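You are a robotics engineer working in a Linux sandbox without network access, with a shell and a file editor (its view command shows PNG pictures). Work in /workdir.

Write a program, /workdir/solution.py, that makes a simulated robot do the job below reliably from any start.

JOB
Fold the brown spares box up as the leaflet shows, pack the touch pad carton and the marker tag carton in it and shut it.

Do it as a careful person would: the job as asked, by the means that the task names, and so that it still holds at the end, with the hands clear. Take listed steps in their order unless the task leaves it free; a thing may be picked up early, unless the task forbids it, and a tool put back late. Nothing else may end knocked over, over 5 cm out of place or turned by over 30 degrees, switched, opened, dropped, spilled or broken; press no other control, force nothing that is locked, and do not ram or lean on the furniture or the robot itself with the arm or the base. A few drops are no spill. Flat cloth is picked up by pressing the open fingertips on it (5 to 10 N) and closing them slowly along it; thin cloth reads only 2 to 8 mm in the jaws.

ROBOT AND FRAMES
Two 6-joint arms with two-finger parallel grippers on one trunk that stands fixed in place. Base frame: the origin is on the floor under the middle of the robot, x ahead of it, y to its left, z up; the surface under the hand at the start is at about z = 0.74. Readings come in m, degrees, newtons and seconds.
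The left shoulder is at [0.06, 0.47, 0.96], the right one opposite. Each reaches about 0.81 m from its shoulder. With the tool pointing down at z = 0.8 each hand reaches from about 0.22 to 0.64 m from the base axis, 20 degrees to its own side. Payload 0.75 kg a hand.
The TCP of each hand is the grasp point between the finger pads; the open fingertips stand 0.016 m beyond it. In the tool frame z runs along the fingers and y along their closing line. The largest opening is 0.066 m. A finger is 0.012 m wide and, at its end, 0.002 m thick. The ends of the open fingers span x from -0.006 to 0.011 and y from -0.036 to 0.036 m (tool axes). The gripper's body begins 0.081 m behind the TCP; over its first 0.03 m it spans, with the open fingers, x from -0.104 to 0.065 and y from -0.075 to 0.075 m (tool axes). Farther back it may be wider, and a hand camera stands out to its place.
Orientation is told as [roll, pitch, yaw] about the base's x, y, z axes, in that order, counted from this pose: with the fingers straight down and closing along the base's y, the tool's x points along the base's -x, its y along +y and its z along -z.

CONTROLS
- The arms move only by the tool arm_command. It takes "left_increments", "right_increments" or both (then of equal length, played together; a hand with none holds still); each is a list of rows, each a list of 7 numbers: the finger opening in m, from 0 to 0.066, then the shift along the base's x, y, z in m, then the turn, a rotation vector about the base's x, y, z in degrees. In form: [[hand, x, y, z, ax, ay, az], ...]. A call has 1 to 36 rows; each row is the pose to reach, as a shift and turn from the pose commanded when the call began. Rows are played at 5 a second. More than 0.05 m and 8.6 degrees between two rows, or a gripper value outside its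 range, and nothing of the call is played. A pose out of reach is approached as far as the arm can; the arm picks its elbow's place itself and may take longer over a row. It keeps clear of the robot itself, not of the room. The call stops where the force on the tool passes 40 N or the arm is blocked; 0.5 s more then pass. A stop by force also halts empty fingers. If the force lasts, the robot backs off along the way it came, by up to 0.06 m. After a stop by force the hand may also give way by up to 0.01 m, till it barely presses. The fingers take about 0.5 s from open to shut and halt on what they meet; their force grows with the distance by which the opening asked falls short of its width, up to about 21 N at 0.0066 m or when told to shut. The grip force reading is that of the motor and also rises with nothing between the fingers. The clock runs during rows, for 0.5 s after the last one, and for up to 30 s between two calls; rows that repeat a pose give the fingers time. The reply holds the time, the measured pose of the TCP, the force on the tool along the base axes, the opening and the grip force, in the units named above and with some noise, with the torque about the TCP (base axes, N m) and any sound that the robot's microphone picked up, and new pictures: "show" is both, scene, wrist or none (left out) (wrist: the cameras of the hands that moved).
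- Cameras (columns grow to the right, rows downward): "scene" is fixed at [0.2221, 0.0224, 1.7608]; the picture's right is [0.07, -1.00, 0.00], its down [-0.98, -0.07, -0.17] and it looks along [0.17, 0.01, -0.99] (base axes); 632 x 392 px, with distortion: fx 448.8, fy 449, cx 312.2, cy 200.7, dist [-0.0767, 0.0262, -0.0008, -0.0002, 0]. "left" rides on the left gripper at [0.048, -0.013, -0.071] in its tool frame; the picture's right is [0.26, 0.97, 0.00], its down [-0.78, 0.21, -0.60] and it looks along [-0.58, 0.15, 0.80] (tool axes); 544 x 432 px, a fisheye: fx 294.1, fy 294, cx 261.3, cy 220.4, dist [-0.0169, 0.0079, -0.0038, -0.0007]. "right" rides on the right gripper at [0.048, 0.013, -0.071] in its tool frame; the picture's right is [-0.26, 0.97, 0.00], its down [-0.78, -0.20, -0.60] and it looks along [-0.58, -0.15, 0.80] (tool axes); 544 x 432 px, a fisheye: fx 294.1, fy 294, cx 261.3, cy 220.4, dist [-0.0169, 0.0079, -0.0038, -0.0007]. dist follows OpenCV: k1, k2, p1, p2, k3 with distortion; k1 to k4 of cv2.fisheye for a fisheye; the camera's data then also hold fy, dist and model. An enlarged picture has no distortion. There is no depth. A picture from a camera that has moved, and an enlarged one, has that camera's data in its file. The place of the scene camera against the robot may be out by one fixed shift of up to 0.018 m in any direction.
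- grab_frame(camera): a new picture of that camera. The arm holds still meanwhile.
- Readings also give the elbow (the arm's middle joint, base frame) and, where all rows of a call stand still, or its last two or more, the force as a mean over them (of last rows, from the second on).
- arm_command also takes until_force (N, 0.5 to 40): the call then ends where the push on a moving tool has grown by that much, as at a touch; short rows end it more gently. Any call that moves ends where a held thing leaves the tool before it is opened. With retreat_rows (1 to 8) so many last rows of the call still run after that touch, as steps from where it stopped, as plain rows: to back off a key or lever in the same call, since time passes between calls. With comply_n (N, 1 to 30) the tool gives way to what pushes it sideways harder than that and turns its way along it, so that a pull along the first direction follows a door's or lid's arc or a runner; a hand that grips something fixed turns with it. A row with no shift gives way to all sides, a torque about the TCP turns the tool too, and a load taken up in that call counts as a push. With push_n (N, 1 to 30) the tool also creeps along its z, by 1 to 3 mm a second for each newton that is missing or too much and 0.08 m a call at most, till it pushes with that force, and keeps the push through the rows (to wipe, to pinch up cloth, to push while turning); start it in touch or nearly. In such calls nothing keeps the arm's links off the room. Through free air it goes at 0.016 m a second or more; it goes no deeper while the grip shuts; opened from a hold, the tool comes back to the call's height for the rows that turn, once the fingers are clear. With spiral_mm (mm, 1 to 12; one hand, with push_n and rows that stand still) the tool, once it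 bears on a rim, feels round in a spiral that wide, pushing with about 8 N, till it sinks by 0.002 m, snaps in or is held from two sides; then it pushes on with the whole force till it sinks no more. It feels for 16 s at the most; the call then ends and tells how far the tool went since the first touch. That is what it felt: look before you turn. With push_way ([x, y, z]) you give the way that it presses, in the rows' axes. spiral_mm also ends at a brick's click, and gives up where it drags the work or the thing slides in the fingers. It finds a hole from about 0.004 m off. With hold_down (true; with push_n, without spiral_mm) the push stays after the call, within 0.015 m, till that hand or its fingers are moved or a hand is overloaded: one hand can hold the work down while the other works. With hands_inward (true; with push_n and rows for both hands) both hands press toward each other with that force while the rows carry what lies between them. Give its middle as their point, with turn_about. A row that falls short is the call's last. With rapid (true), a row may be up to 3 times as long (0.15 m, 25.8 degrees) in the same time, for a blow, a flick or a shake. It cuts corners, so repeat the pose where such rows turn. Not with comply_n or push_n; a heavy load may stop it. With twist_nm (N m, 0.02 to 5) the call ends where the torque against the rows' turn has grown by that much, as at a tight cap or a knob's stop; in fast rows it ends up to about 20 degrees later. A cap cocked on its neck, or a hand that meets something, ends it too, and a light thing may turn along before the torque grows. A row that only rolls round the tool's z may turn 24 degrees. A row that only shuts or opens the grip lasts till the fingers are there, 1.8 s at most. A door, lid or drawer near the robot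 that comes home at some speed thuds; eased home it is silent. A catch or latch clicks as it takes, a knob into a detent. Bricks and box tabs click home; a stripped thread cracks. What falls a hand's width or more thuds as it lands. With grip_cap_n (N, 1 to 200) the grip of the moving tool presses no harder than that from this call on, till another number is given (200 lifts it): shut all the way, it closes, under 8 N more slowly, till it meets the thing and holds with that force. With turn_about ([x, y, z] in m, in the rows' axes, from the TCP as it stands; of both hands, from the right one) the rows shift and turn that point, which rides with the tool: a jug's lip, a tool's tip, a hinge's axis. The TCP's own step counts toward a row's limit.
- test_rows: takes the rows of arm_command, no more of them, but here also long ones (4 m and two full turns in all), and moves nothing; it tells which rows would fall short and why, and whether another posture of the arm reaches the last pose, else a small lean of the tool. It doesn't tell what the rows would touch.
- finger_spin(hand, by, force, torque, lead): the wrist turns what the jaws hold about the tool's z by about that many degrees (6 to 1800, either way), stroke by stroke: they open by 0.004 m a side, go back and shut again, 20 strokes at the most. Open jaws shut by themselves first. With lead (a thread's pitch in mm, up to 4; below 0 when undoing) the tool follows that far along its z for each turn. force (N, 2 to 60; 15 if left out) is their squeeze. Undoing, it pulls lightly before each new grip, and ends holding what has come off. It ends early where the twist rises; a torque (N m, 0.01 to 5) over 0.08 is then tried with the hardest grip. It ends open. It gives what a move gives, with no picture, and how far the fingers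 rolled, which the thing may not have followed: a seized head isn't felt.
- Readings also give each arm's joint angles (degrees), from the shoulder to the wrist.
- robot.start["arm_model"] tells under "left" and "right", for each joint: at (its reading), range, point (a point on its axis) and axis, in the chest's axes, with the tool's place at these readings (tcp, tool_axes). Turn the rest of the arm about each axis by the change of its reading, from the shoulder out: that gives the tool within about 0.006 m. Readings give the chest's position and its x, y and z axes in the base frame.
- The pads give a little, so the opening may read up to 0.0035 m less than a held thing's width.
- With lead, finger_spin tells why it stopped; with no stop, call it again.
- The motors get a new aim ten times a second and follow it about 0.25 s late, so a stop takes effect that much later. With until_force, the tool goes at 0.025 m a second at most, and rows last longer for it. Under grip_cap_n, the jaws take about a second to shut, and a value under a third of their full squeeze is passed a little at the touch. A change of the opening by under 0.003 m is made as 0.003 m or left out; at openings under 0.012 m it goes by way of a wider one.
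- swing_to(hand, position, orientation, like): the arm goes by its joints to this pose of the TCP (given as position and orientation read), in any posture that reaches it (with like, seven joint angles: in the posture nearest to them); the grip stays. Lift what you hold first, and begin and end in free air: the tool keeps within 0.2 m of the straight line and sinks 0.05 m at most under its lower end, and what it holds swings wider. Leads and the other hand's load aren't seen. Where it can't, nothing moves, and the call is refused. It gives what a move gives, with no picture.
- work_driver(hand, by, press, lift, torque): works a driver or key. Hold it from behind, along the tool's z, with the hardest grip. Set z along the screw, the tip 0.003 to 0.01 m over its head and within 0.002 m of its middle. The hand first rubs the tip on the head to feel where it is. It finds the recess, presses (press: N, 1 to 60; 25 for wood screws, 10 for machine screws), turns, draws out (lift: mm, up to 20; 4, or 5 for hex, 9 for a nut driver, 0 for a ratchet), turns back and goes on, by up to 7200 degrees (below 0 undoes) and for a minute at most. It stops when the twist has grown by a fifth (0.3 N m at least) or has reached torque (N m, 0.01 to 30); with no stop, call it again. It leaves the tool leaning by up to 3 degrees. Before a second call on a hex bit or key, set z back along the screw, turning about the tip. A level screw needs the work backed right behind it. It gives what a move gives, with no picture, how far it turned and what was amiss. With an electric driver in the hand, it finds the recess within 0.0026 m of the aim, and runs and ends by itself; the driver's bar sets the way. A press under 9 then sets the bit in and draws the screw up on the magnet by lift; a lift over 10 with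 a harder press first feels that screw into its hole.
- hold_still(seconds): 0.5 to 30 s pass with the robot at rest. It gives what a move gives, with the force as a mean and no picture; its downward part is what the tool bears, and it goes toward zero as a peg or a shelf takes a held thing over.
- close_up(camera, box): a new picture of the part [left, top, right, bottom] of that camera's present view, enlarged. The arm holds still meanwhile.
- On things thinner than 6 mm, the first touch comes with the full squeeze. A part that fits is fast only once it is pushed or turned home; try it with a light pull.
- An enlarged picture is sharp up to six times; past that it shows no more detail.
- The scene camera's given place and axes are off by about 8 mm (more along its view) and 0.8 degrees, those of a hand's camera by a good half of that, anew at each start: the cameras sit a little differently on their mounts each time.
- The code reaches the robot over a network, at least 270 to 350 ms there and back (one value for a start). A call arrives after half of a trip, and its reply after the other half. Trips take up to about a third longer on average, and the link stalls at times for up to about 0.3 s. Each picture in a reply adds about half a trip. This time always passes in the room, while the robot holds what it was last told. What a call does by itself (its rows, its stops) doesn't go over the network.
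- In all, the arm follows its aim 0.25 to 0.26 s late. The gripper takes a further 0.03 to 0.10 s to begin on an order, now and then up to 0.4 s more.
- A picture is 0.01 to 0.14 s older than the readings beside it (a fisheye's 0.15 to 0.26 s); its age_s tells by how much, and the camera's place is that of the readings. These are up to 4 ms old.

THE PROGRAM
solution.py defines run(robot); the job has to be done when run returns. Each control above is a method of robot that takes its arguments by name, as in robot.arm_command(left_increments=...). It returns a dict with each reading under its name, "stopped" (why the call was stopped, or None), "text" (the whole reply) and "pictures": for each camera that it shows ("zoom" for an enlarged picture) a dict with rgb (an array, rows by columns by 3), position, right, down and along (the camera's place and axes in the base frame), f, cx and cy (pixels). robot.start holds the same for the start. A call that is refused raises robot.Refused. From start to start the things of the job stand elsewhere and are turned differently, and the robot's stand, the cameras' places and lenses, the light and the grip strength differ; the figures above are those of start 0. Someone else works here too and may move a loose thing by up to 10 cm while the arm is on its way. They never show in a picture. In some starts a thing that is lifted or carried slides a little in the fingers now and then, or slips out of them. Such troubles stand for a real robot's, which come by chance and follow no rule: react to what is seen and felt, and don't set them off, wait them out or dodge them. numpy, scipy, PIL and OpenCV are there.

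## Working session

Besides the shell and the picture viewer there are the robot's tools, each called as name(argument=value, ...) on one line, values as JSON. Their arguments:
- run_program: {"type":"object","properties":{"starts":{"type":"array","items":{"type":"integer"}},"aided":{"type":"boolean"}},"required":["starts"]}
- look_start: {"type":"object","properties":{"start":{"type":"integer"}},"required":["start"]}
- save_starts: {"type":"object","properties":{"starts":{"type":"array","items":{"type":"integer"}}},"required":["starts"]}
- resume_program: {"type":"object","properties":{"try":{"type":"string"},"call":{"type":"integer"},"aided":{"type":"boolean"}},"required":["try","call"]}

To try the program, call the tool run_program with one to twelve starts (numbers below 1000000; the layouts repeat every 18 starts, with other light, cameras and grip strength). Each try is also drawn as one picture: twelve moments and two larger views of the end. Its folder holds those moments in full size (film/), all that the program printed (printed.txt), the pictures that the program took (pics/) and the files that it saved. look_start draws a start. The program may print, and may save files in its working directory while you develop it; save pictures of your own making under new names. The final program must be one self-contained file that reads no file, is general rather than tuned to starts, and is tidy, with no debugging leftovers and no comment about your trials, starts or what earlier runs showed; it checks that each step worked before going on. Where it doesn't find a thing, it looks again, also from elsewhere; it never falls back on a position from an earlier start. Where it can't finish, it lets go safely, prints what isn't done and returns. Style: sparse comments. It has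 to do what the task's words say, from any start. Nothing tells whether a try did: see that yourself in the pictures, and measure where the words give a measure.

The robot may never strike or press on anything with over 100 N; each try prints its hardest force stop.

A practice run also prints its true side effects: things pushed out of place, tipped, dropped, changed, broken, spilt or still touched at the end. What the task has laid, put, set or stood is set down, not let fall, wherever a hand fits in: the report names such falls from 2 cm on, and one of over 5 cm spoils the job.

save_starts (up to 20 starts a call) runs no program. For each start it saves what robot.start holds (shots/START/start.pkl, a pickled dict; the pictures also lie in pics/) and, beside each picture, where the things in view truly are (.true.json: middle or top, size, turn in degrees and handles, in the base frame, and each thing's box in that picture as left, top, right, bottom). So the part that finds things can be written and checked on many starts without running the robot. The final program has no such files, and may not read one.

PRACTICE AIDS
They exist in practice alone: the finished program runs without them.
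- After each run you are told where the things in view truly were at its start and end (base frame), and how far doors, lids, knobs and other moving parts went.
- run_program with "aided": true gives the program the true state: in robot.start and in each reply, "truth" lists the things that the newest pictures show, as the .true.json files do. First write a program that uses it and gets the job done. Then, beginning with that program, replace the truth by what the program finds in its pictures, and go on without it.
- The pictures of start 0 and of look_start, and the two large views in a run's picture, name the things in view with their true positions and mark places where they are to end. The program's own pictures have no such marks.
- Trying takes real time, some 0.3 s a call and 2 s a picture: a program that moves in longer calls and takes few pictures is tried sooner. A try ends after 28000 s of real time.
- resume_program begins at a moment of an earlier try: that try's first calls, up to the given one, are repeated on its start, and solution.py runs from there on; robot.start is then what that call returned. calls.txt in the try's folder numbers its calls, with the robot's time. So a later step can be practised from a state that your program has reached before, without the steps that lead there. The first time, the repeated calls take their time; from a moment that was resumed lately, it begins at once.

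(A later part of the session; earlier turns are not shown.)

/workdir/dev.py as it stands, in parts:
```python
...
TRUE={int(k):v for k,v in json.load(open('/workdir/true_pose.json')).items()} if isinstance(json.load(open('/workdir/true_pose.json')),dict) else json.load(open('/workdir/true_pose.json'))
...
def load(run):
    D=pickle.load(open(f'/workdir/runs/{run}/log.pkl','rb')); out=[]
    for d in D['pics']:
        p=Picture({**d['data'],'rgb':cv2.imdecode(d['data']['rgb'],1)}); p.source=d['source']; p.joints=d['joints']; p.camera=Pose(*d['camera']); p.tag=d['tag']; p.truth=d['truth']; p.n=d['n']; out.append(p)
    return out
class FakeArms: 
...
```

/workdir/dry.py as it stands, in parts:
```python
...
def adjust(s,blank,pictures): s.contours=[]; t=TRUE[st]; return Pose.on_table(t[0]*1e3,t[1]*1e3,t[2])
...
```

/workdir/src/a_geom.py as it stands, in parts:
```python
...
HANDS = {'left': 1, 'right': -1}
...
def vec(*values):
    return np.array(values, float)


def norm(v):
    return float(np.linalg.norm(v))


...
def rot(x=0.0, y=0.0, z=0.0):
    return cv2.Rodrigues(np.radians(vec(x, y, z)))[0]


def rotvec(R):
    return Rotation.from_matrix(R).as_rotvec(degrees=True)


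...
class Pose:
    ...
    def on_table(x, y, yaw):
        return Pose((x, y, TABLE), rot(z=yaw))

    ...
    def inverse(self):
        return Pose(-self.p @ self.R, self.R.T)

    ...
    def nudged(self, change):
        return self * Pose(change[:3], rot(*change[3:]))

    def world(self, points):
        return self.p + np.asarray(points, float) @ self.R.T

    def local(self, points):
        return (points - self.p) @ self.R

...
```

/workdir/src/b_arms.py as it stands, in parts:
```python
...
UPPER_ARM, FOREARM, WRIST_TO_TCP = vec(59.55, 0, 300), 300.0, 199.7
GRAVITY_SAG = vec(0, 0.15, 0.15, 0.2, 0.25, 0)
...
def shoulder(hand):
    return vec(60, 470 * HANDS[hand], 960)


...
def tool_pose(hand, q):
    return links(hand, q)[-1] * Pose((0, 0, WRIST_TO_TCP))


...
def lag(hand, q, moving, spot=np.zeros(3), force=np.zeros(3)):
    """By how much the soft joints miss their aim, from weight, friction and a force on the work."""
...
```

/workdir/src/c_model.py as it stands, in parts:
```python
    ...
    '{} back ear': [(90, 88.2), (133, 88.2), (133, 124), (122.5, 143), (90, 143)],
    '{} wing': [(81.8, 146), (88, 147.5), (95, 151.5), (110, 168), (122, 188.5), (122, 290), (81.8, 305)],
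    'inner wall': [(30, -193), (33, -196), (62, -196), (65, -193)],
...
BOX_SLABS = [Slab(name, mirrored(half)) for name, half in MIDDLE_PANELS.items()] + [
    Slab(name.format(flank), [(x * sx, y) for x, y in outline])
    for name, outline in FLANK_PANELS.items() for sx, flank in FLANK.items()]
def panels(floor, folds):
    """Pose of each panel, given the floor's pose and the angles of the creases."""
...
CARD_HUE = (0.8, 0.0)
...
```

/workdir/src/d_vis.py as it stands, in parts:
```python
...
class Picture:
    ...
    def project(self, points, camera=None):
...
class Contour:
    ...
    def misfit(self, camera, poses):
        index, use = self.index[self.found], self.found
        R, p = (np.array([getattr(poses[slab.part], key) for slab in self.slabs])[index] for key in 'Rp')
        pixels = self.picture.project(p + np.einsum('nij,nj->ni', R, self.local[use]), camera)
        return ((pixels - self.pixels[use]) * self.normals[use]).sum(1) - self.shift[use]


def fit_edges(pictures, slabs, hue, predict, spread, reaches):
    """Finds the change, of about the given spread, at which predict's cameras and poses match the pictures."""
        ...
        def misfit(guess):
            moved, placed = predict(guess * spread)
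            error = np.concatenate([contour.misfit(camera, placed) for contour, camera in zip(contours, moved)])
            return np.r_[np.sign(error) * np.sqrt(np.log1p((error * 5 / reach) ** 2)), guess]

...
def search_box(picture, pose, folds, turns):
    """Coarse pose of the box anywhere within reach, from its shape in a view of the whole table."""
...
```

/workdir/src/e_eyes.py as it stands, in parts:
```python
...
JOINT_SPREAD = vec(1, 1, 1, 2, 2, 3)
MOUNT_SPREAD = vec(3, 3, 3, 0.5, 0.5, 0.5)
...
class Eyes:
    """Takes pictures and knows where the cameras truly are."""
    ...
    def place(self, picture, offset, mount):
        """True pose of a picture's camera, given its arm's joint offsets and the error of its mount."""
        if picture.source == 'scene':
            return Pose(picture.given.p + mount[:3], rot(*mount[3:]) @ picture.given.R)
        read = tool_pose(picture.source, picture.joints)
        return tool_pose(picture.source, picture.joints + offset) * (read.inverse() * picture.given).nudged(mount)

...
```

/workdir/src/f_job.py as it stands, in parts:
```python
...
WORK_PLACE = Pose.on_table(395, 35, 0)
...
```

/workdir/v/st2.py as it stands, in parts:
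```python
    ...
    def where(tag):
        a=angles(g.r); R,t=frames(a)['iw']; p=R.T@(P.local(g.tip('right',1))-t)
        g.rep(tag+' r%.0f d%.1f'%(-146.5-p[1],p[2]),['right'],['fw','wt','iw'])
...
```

View /workdir/v/a.png

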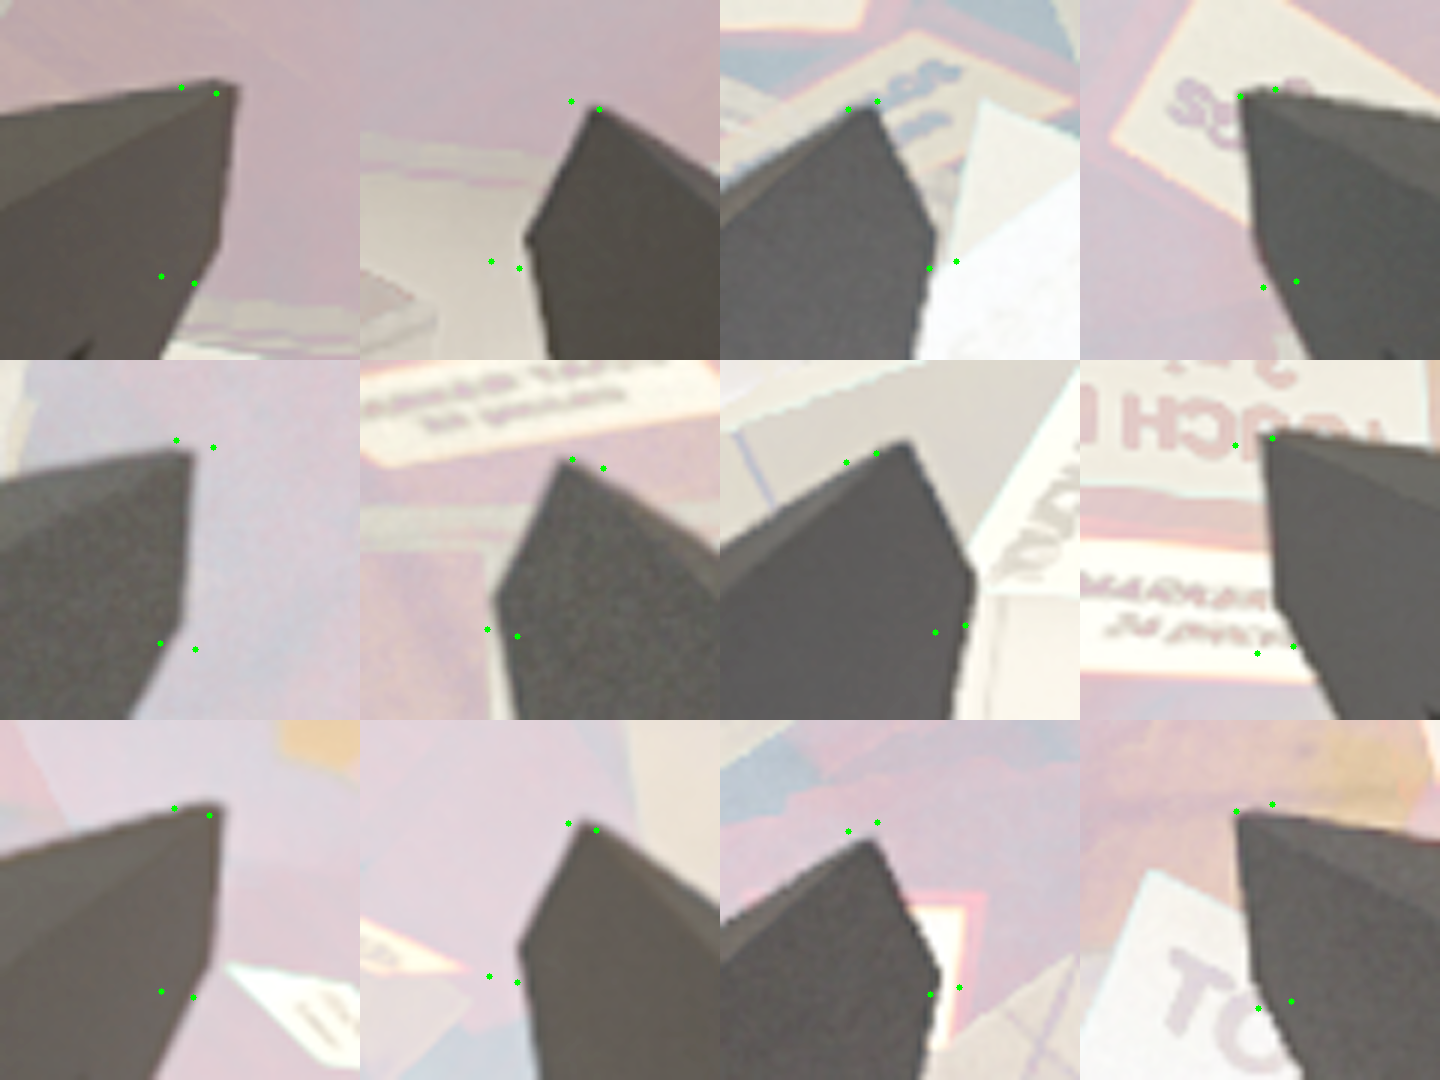

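View /workdir/v/b.png

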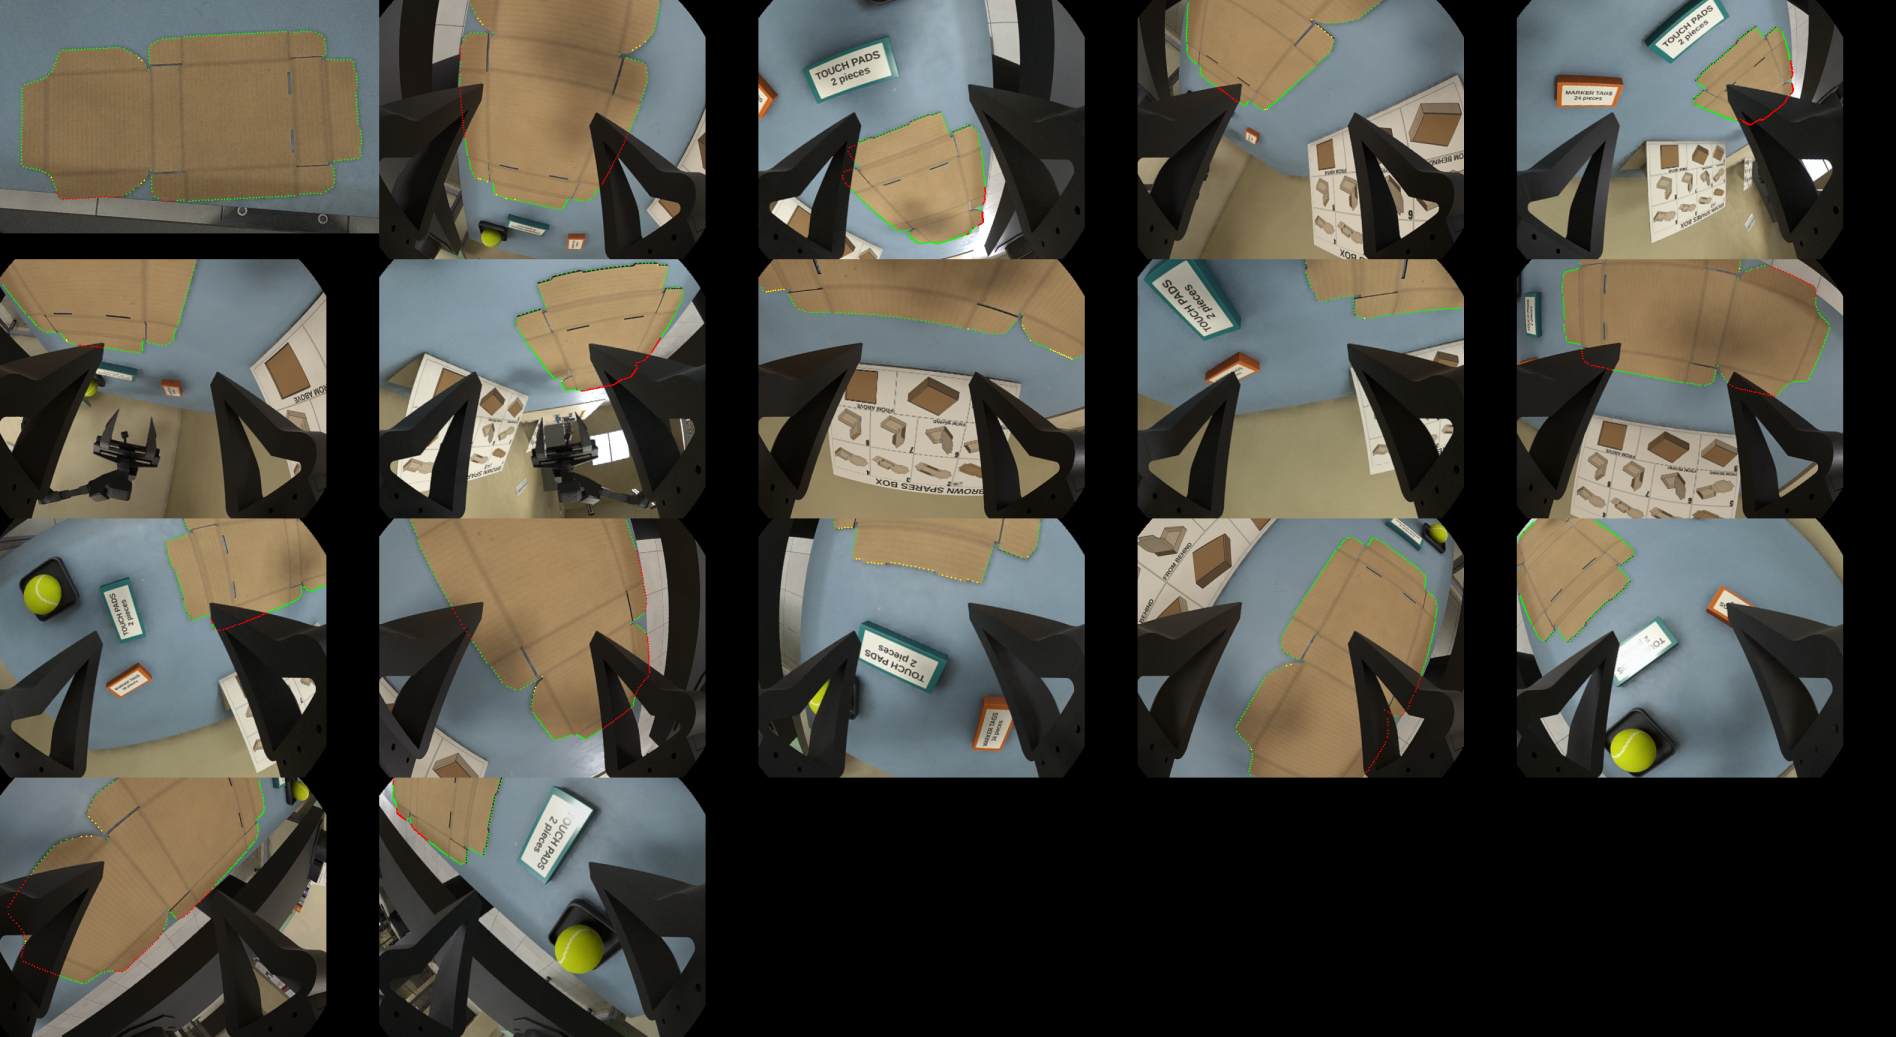

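```bash
cd /workdir && cat > t6.py <<'E'
exec(open('dev.py').read())
R={}; OUTP={}
for run in ('039_start0','039_start14','039_start7'):
    P=load(run); e=Eyes(None,FakeArms()); b=search_box(P[0],WORK_PLACE,{},range(-180,180,3)); B=e.adjust(b,P[1:]); OUTP[run]=((B.p,B.R),e.arms.offset,e.mount)
    for p in P[1:]:
        c0=e.place(p,e.arms.offset.get(p.source),e.mount[p.source]); ps=panels(B,{})
        ch,(c,)=fit_edges([p],BOX_SLABS,CARD_HUE,lambda x:([c0.nudged(x)],ps),vec(2,2,2,.5,.5,.5),(4,3,3)); cam=c0.nudged(ch)
        r=-c.misfit(cam,ps)
        for i,l,n,v in zip(c.index[c.found],c.local[c.found],c.normals[c.found],r):
            s=BOX_SLABS[i]; k=np.argmin(np.linalg.norm(s.points-l,axis=1)); sc=(p.project(B.world(l+s.out[k]),cam)-p.project(B.world(l),cam))@n
            if sc>0.7:
                e_=np.argmax(s.planes[2:,:3]@s.out[k]); R.setdefault((s.part,i,e_,tuple(s.out[k][:2].round(2).tolist())),[]).append((*l,(l@s.along[k]),v/sc))
pickle.dump(OUTP,open('cal39.pkl','wb'))
for k,v in R.items():
    v=np.array(v)
    if len(v)<12: continue
    a=np.polyfit(v[:,3]-v[:,3].mean(),v[:,4],1) if v[:,3].std()>1 else [0]
    print(k[0],k[3],v[:,:2].mean(0).round(),len(v),'off %.2f sd %.2f slope/100mm %.1f'%(np.median(v[:,4]),v[:,4].std(),a[0]*100),'top %.2f bot %.2f'%tuple(np.median(v[v[:,2]==z,4]) if (v[:,2]==z).any() else 9 for z in (3,0)))
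E
python t6.py 2>&1 | grep -v Warn
```

```text
inner wall (1.0, -0.05) [  82. -171.] 129 off 0.14 sd 0.17 slope/100mm 0.9 top 0.16 bot 0.06
inner wall (-1.0, -0.05) [ -82. -170.] 154 off 0.06 sd 0.20 slope/100mm -0.9 top 0.06 bot 0.05
inner wall (0.0, -1.0) [  -4. -193.] 243 off 0.04 sd 0.20 slope/100mm -0.0 top 0.02 bot 0.06
lid (1.0, -0.0) [ 82. 196.] 16 off 0.26 sd 0.35 slope/100mm -0.1 top 0.26 bot 0.70
lid (-1.0, -0.0) [-82. 203.] 14 off 0.45 sd 0.30 slope/100mm -0.0 top 0.30 bot 0.56
flap (0.96, 0.27) [ 72. 332.] 30 off -0.18 sd 0.25 slope/100mm -1.8 top -0.19 bot 0.19
flap (0.0, 1.0) [ -0. 352.] 79 off -0.08 sd 0.12 slope/100mm -0.1 top -0.08 bot 9.00
flap (-0.96, 0.27) [-72. 332.] 36 off -0.13 sd 0.22 slope/100mm 1.3 top -0.18 bot 0.00
far side (1.0, -0.0) [135.  -0.] 462 off -0.02 sd 0.12 slope/100mm -0.0 top -0.03 bot 0.00
near side (-1.0, 0.0) [-135.   -6.] 518 off -0.04 sd 0.12 slope/100mm -0.0 top -0.08 bot -0.02
far front ear (0.0, -1.0) [ 106. -148.] 58 off -0.07 sd 0.22 slope/100mm 0.2 top 0.19 bot -0.13
far front ear (0.87, -0.49) [ 128. -139.] 41 off -0.04 sd 0.29 slope/100mm -4.9 top -0.04 bot 0.06
far front ear (1.0, -0.0) [ 133. -109.] 100 off -0.15 sd 0.16 slope/100mm 0.1 top -0.18 bot -0.07
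near front ear (-0.0, -1.0) [-106. -148.] 83 off -0.06 sd 0.14 slope/100mm 0.3 top -0.03 bot -0.07
near front ear (-0.87, -0.49) [-128. -139.] 57 off -0.02 sd 0.29 slope/100mm -5.0 top 0.00 bot -0.06
near front ear (-1.0, 0.0) [-133. -109.] 123 off -0.09 sd 0.15 slope/100mm 0.1 top -0.14 bot -0.06
far back ear (1.0, -0.0) [133. 106.] 83 off -0.16 sd 0.16 slope/100mm 0.5 top -0.15 bot -0.20
far back ear (0.88, 0.48) [128. 133.] 47 off -0.04 sd 0.24 slope/100mm 3.3 top -0.05 bot 0.06
far back ear (0.0, 1.0) [107. 143.] 76 off 0.18 sd 0.23 slope/100mm 0.4 top 0.20 bot 0.14
near back ear (-1.0, 0.0) [-133.  105.] 47 off -0.22 sd 0.12 slope/100mm 0.1 top -0.23 bot -0.22
near back ear (-0.88, 0.48) [-127.  134.] 34 off 0.03 sd 0.26 slope/100mm 3.7 top 0.03 bot 0.05
near back ear (-0.0, 1.0) [-106.  143.] 77 off 0.17 sd 0.20 slope/100mm 0.0 top 0.24 bot 0.10
far wing (0.74, -0.67) [102. 160.] 38 off 1.16 sd 0.36 slope/100mm -3.6 top 1.27 bot 0.91
far wing (0.86, -0.51) [116. 178.] 36 off 0.13 sd 0.31 slope/100mm -4.6 top 0.13 bot 0.15
far wing (1.0, -0.0) [122. 234.] 160 off 0.05 sd 0.11 slope/100mm -0.2 top 0.06 bot 0.04
far wing (0.35, 0.94) [105. 296.] 29 off 0.67 sd 0.31 slope/100mm 1.2 top 0.67 bot 9.00
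near wing (-0.74, -0.67) [-102.  160.] 39 off 1.20 sd 0.39 slope/100mm -2.7 top 1.26 bot 1.16
near wing (-0.86, -0.51) [-116.  178.] 35 off 0.11 sd 0.33 slope/100mm -4.7 top 0.16 bot 0.08
near wing (-0.35, 0.94) [-102.  297.] 30 off 0.60 sd 0.32 slope/100mm 2.2 top 0.60 bot 9.00
inner wall (0.0, -1.0) [  47. -196.] 65 off 0.01 sd 0.12 slope/100mm 0.3 top 0.02 bot 0.01
inner wall (-0.0, -1.0) [ -48. -196.] 88 off 0.01 sd 0.11 slope/100mm -0.2 top 0.00 bot 0.01
near wing (-1.0, 0.0) [-122.  236.] 97 off 0.05 sd 0.08 slope/100mm -0.1 top 0.04 bot 0.05
```

```bash
cd /workdir && sed -i 's/\[(81.8, 146), (88, 147.5), (95, 151.5), (110, 168), (122, 188.5), (122, 290), (81.8, 305)\]/[(81.8, 146), (88, 147), (95.5, 150.5), (110.6, 167.5), (122, 189), (122, 290.6), (81.8, 305.7)]/' src/c_model.py && cat > t7.py <<'E'
exec(open('dev.py').read())
C=pickle.load(open('cal39.pkl','rb'))
def weight(h,q): return lag(h,q,0)/np.where(GRAVITY_SAG>0,GRAVITY_SAG,1)
for run in C:
    P=load(run)[1:]; e=Eyes(None,FakeArms()); B=Pose(*C[run][0]); e.arms.offset,e.mount=C[run][1:]; t=TRUE[int(run[9:])]; BT=Pose.on_table(t[0]*1e3,t[1]*1e3,t[2])
    obs={h:[] for h in HANDS}
    for p in P[1:]:
        c0=BT*B.inverse()*e.place(p,e.arms.offset.get(p.source),e.mount[p.source]); ps=panels(BT,{})
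        ch,(c,)=fit_edges([p],BOX_SLABS,CARD_HUE,lambda x:([c0.nudged(x)],ps),vec(5,5,5,1,1,1),(4,3,3)); cam=c0.nudged(ch); f0=c.misfit(cam,ps); ok=abs(f0)<0.7
        J=np.array([(c.misfit(cam.nudged(np.eye(6)[i]*.01),ps)-f0)/.01 for i in range(6)]).T[ok]
        Cv=np.linalg.inv(J.T@J/0.5**2)+np.diag([.01,.01,.01,1e-4,1e-4,1e-4]); obs[p.source].append((p,cam,np.linalg.cholesky(np.linalg.inv(Cv)).T))
    for h in HANDS:
      for mode in range(4):
        def res(x):
            r=[]
            for p,cam,L in obs[h]:
                g=weight(h,p.joints); d=cam.inverse()*Pose(x[24:27]*(mode==3))*e.place(p,x[:6]+(mode in(1,2))*g*x[12:18]+(mode==2)*np.tanh(g/.03)*x[18:24],x[6:12]); r+=list(L@np.r_[d.p,rotvec(d.R)])
            return np.r_[r,x[:6]/JOINT_SPREAD,x[6:12]/MOUNT_SPREAD,x[12:18]/0.5,x[18:24]/0.3,x[24:]/3]
        s=least_squares(res,np.zeros(27)); print(run[4:],h[0],mode,'cost %.0f'%(2*s.cost),s.x[:6],s.x[6:12],[s.x[12:18],np.r_[s.x[13:17],s.x[19:23]],s.x[24:]][mode-1] if mode else '')
E
python t7.py 2>&1 | grep -v Warn
```

```text
start0 l 0 cost 1220 [-0.1  0.4 -0.3 -0.7  0.6 -0.9] [-1.5  1.  -0.4 -0.1  0.3 -0.5] 
start0 l 1 cost 506 [-0.   1.  -0.1 -0.9  0.5 -0.3] [-1.1  0.8 -1.6 -0.   0.1 -0.1] [ 0.  -0.1 -0.1 -1.1 -0.3  0. ]
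start0 l 2 cost 464 [ 0.   0.9  0.1 -0.9  0.6 -0.3] [-1.2  0.7 -1.7 -0.   0.  -0.1] [-0.1 -0.1 -1.4 -1.3  0.1  0.   0.1  0.2]
start0 l 3 cost 264 [-0.1  0.2  0.4 -0.7  0.3 -0.3] [-1.4 -0.1  0.4 -0.1  0.  -0. ] [ 3.3 -2.4  3.8]
start0 r 0 cost 222 [ 0.2 -0.2  0.5 -0.9 -0.7 -1.3] [ 2.7  0.2 -0.2  0.1 -0.1 -0.3] 
start0 r 1 cost 206 [ 0.2 -0.3  0.5 -0.9 -0.7 -1.4] [ 2.8  0.1 -0.2  0.1 -0.1 -0.3] [-0.   0.  -0.  -0.1 -0.2  0. ]
start0 r 2 cost 192 [ 0.3 -0.2  0.5 -1.  -0.7 -1.3] [ 2.7  0.3 -0.3  0.1 -0.1 -0.3] [ 0.  -0.   0.1 -0.2 -0.   0.  -0.1 -0. ]
start0 r 3 cost 160 [ 0.2  0.   0.2 -0.9 -0.6 -1.5] [ 2.8  0.2  0.1  0.1 -0.2 -0.2] [-1.8 -0.5  0.6]
start14 l 0 cost 324 [-0.5  0.2 -0.3  0.4  0.7 -0.7] [ 2.4 -0.9  5.8  0.2  0.4  0.3] 
start14 l 1 cost 200 [-0.5  0.6 -0.2  0.3  0.6 -0.8] [ 2.  -1.1  5.2  0.2  0.5  0.2] [-0.  -0.  -0.1 -0.6 -0.3  0. ]
start14 l 2 cost 185 [-0.5  0.5 -0.4  0.4  0.6 -0.8] [ 2.2 -1.   5.3  0.2  0.5  0.2] [-0.   0.  -0.5  0.4  0.  -0.   0.  -0.1]
start14 l 3 cost 182 [-0.2 -0.   0.   0.5  0.5 -0.6] [ 2.1 -1.6  6.   0.1  0.4  0.3] [3.1 0.7 0.7]
start14 r 0 cost 406 [-0.6 -0.6  0.7  1.1 -0.7 -0.1] [ 0.7 -0.7  7.5  0.2 -0.2  0.1] 
start14 r 1 cost 337 [-0.6 -1.   0.9  1.1 -0.8 -0.1] [ 0.8 -0.6  7.5  0.2 -0.2  0. ] [-0.   0.1 -0.  -0.2  0.1  0. ]
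start14 r 2 cost 325 [-0.6 -1.   0.8  1.1 -0.8 -0.1] [ 0.9 -0.7  7.5  0.2 -0.2  0.1] [ 0.1 -0.  -0.4 -0.3 -0.1  0.1  0.1  0.1]
start14 r 3 cost 153 [-0.4 -0.4  0.3  1.2 -0.6  0.4] [ 0.7 -0.1  7.4  0.2 -0.1 -0.2] [-0.2 -2.7 -2.7]
start7 l 0 cost 898 [-0.8  0.4 -0.7  1.4  2.2 -0.3] [ 1.6 -5.7 -1.  -0.2 -0.   0.2] 
start7 l 1 cost 723 [-0.8  1.  -1.2  1.3  2.1 -0.2] [ 1.6 -5.5 -1.7 -0.1 -0.1  0.2] [-0.  -0.1  0.1 -0.3 -0.5  0. ]
start7 l 2 cost 611 [-0.8  0.8 -1.2  1.4  2.1 -0.3] [ 1.6 -5.5 -1.5 -0.1 -0.   0.2] [-0.1  0.2 -0.9 -0.4  0.1 -0.1  0.3 -0. ]
start7 l 3 cost 166 [-0.3 -0.3  0.2  1.5  1.9  0.1] [ 1.2 -5.9 -1.7 -0.2  0.   0.2] [ 6.8  1.6 -0.3]
start7 r 0 cost 746 [ 0.7 -0.5  0.9 -1.9 -1.4 -2.4] [ 2.3 -0.5  2.4  0.  -0.1 -0.2] 
start7 r 1 cost 694 [ 0.7 -0.5  0.6 -1.9 -1.5 -2.5] [ 2.4 -0.5  2.3  0.1 -0.2 -0.2] [ 0.   0.   0.1 -0.2 -0.5  0. ]
start7 r 2 cost 685 [ 0.7 -0.5  0.6 -2.  -1.4 -2.4] [ 2.4 -0.5  2.2  0.1 -0.1 -0.2] [ 0.   0.  -0.1 -0.8 -0.   0.1 -0.1  0.1]
start7 r 3 cost 359 [ 0.3  0.4 -0.  -2.  -1.3 -2.7] [ 2.  -1.   3.1  0.  -0.1 -0.2] [-5.8  0.7  2.8]
```

```bash
cd /workdir && cat > t8.py <<'E'
exec(open('dev.py').read())
C=pickle.load(open('cal39.pkl','rb'))
def weight(h,q): return lag(h,q,0)/np.where(GRAVITY_SAG>0,GRAVITY_SAG,1)
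OBS={}
for run in C:
    P=load(run)[1:]; e=Eyes(None,FakeArms()); B=Pose(*C[run][0]); e.arms.offset,e.mount=C[run][1:]; t=TRUE[int(run[9:])]; BT=Pose.on_table(t[0]*1e3,t[1]*1e3,t[2])
    for p in P[1:]:
        c0=BT*B.inverse()*e.place(p,e.arms.offset.get(p.source),e.mount[p.source]); ps=panels(BT,{})
        ch,(c,)=fit_edges([p],BOX_SLABS,CARD_HUE,lambda x:([c0.nudged(x)],ps),vec(5,5,5,1,1,1),(4,3,3)); cam=c0.nudged(ch); f0=c.misfit(cam,ps); ok=abs(f0)<0.7
        J=np.array([(c.misfit(cam.nudged(np.eye(6)[i]*.01),ps)-f0)/.01 for i in range(6)]).T[ok]
        Cv=np.linalg.inv(J.T@J/0.5**2)+np.diag([.01,.01,.01,1e-4,1e-4,1e-4]); OBS.setdefault((run[4:],p.source),[]).append((p.joints,tool_pose(p.source,p.joints).inverse()*p.given,cam,np.linalg.cholesky(np.linalg.inv(Cv)).T))
def fkx(h,q,d):
    s=HANDS[h]; turns=rot(z=-s*q[0]),rot(y=q[1]),rot(y=q[2]),rot(z=-s*q[3]),rot(y=q[4]),rot(z=-s*q[5]); T=Pose(shoulder(h)+d.get('base',0),rot(*d.get('tilt',(0,0))))
    L=d.get('len',np.zeros(3)); sc=1+d.get('scale',[0])[0]/300
    for sh,t in zip(((0,0,0),(0,0,0),UPPER_ARM*(sc+L[0]/300),(0,0,300*sc+L[1]),(0,0,0),(0,0,0)),turns): T=T*Pose(sh,t)
    return T*Pose((0,0,199.7*sc))
SP={'base':[4]*3,'tilt':[.5]*2,'len':[3]*2,'flex':[.5]*4,'bl':[.3]*4,'gain':[.01]*6,'scale':[3]}
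for m in ([],['base'],['tilt'],['len'],['gain'],['base','tilt'],['base','len'],['base','flex'],['base','bl'],['base','gain'],['len','tilt'],['base','tilt','flex'],['base','tilt','flex','bl','len']):
    out=[]; xs=[]
    for (run,h),obs in OBS.items():
        sp=np.r_[JOINT_SPREAD,MOUNT_SPREAD,sum([SP[k] for k in m],[])]; G=[weight(h,o[0]) for o in obs]
        def res(z):
            x=z*sp; d={}; i=12
            for k in m: d[k]=x[i:i+len(SP[k])]; i+=len(SP[k])
            r=[]
            for (q,M,cam,L),g in zip(obs,G):
                qq=q+x[:6]+g*np.r_[0,d.get('flex',np.zeros(4)),0]+np.tanh(g/.03)*np.r_[0,d.get('bl',np.zeros(4)),0]+d.get('gain',0)*(q-vec(30,20,100,0,60,0))
                D=cam.inverse()*fkx(h,qq,d)*M.nudged(x[6:12]); r+=list(L@np.r_[D.p,rotvec(D.R)])
            return np.r_[r,z]
        s=least_squares(res,np.zeros(len(sp)),method='lm'); out.append(round(2*s.cost)); xs.append((s.x*sp)[12:])
    print(m,out,sum(out))
    if m in(['base','tilt'],['base','tilt','flex'],['base','flex']): print(np.array(xs).round(2).tolist())
E
python t8.py 2>&1 | grep -v Warn; python - <<'E'
import pickle
for s in (0,7,14):
    S=pickle.load(open(f'/workdir/shots/{s}/start.pkl','rb')); print([j['point'] for j in S['arm_model']['left']['joints']] if 'joints' in S['arm_model']['left'] else S['arm_model']['left'], S['chest position'])
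E
```

```text
[] [1220, 222, 324, 406, 898, 746] 3816
['base'] [262, 160, 181, 153, 164, 357] 1277
['tilt'] [408, 217, 201, 375, 688, 560] 2449
['len'] [567, 200, 271, 270, 682, 670] 2660
['gain'] [541, 172, 205, 263, 567, 403] 2151
['base', 'tilt'] [89, 157, 120, 55, 96, 194] 711
[[2.89, -1.59, 2.14, -0.02, -0.6], [-1.92, -0.53, 0.57, 0.07, -0.08], [2.26, 0.28, 1.05, -0.27, 0.06], [-1.37, -2.42, -3.46, 0.35, -0.5], [6.33, 1.19, 0.34, -0.15, 0.08], [-6.06, 0.08, 0.67, -0.12, -0.46]]
['base', 'len'] [255, 133, 176, 144, 164, 284] 1156
['base', 'flex'] [211, 116, 160, 76, 97, 258] 918
[[2.41, -2.23, 2.85, -0.01, -0.01, -0.41, 0.03], [-3.37, -0.92, 0.91, -0.05, -0.1, -0.36, -0.0], [2.35, 0.75, 0.26, -0.02, -0.06, -0.31, -0.19], [-0.79, -1.8, -5.04, 0.03, -0.01, -0.67, -0.2], [7.37, 1.2, -1.8, 0.01, 0.12, -0.12, -0.77], [-7.56, 0.2, 3.85, -0.05, -0.07, -0.34, 0.36]]
['base', 'bl'] [251, 134, 142, 108, 126, 329] 1090
['base', 'gain'] [212, 117, 153, 82, 121, 231] 916
['len', 'tilt'] [154, 198, 164, 200, 473, 519] 1708
['base', 'tilt', 'flex'] [63, 114, 111, 47, 75, 116] 526
[[1.9, -1.42, 1.44, 0.08, -0.53, -0.04, 0.0, -0.33, -0.3], [-3.7, -1.13, 1.59, 0.11, -0.12, -0.06, -0.1, -0.24, 0.12], [1.84, 0.32, 0.95, -0.22, 0.12, -0.02, -0.09, -0.2, 0.05], [-1.83, -2.13, -3.64, 0.31, -0.4, 0.01, -0.03, -0.25, 0.13], [6.77, 1.03, -0.38, -0.12, 0.04, 0.0, 0.11, 0.03, -0.48], [-6.58, -0.69, 0.68, -0.19, -0.46, -0.07, 0.02, -0.25, -0.4]]
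['base', 'tilt', 'flex', 'bl', 'len'] [51, 82, 93, 35, 63, 42] 366
{'at': [60.41, 14.74, 0.0, 71.28, 0.19, 94.81, 60.1], 'range': [[-175.0, 175.0], [-104.0, 70.0], [0.0, 0.0], [2.0, 178.0], [-175.0, 175.0], [-105.0, 126.0], [-175.0, 175.0]], 'point': [[0.06, 0.47, -0.048], [0.06, 0.47, 0.0], [0.06, 0.47, 0.0], [0.1261, 0.3535, 0.275], [0.2247, 0.18, 0.2889], [0.2739, 0.0933, 0.2958], [0.2729, 0.0944, 0.1911]], 'axis': [[0.0, 0.0, -1.0], [0.8696, 0.4938, 0.0], [0.0, 0.0, 0.0], [0.8696, 0.4938, 0.0], [-0.4926, 0.8675, -0.0694], [0.8697, 0.4936, -0.0033], [0.01, -0.011, 0.9999]], 'slides': [False, False, False, False, False, False, False], 'tcp': [0.272, 0.0955, 0.0961], 'tool_axes': [[-0.9999, 0.0047, 0.0092], [0.0048, 0.9999, 0.0109], [-0.0092, 0.011, -0.9999]]} [0.0002, -0.0001, 0.9601]
{'at': [56.12, 35.78, 0.0, 52.08, -0.01, 93.18, 55.78], 'range': [[-175.0, 175.0], [-104.0, 70.0], [0.0, 0.0], [2.0, 178.0], [-175.0, 175.0], [-105.0, 126.0], [-175.0, 175.0]], 'point': [[0.06, 0.47, -0.0481], [0.06, 0.47, 0.0], [0.06, 0.47, 0.0], [0.1847, 0.2843, 0.2085], [0.2961, 0.1183, 0.216], [0.3518, 0.0354, 0.2197], [0.3508, 0.037, 0.115]], 'axis': [[0.0, 0.0, -1.0], [0.8302, 0.5574, 0.0], [0.0, 0.0, 0.0], [0.8302, 0.5574, 0.0], [-0.5571, 0.8296, -0.0373], [0.8302, 0.5575, 0.0002], [0.0099, -0.0151, 0.9998]], 'slides': [False, False, False, False, False, False, False], 'tcp': [0.3499, 0.0384, 0.02], 'tool_axes': [[-0.9999, 0.0052, 0.0092], [0.0053, 0.9999, 0.0151], [-0.0091, 0.0151, -0.9998]]} [0.0, -0.0, 0.9601]
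{'at': [43.58, 19.12, 0.0, 79.04, 0.04, 82.76, 43.34], 'range': [[-175.0, 175.0], [-104.0, 70.0], [0.0, 0.0], [2.0, 178.0], [-175.0, 175.0], [-105.0, 126.0], [-175.0, 175.0]], 'point': [[0.06, 0.47, -0.048], [0.06, 0.47, 0.0], [0.06, 0.47, 0.0], [0.1719, 0.3635, 0.2639], [0.3154, 0.227, 0.2355], [0.3871, 0.1587, 0.2213], [0.3858, 0.1599, 0.1166]], 'axis': [[0.0, 0.0, -1.0], [0.6894, 0.7244, 0.0], [0.0, 0.0, 0.0], [0.6894, 0.7244, 0.0], [-0.717, 0.6824, 0.1421], [0.6894, 0.7244, -0.0006], [0.0122, -0.0108, 0.9999]], 'slides': [False, False, False, False, False, False, False], 'tcp': [0.3847, 0.1609, 0.0216], 'tool_axes': [[-0.9999, 0.0033, 0.0114], [0.0034, 0.9999, 0.0107], [-0.0114, 0.0108, -0.9999]]} [-0.0, 0.0002, 0.9601]
```

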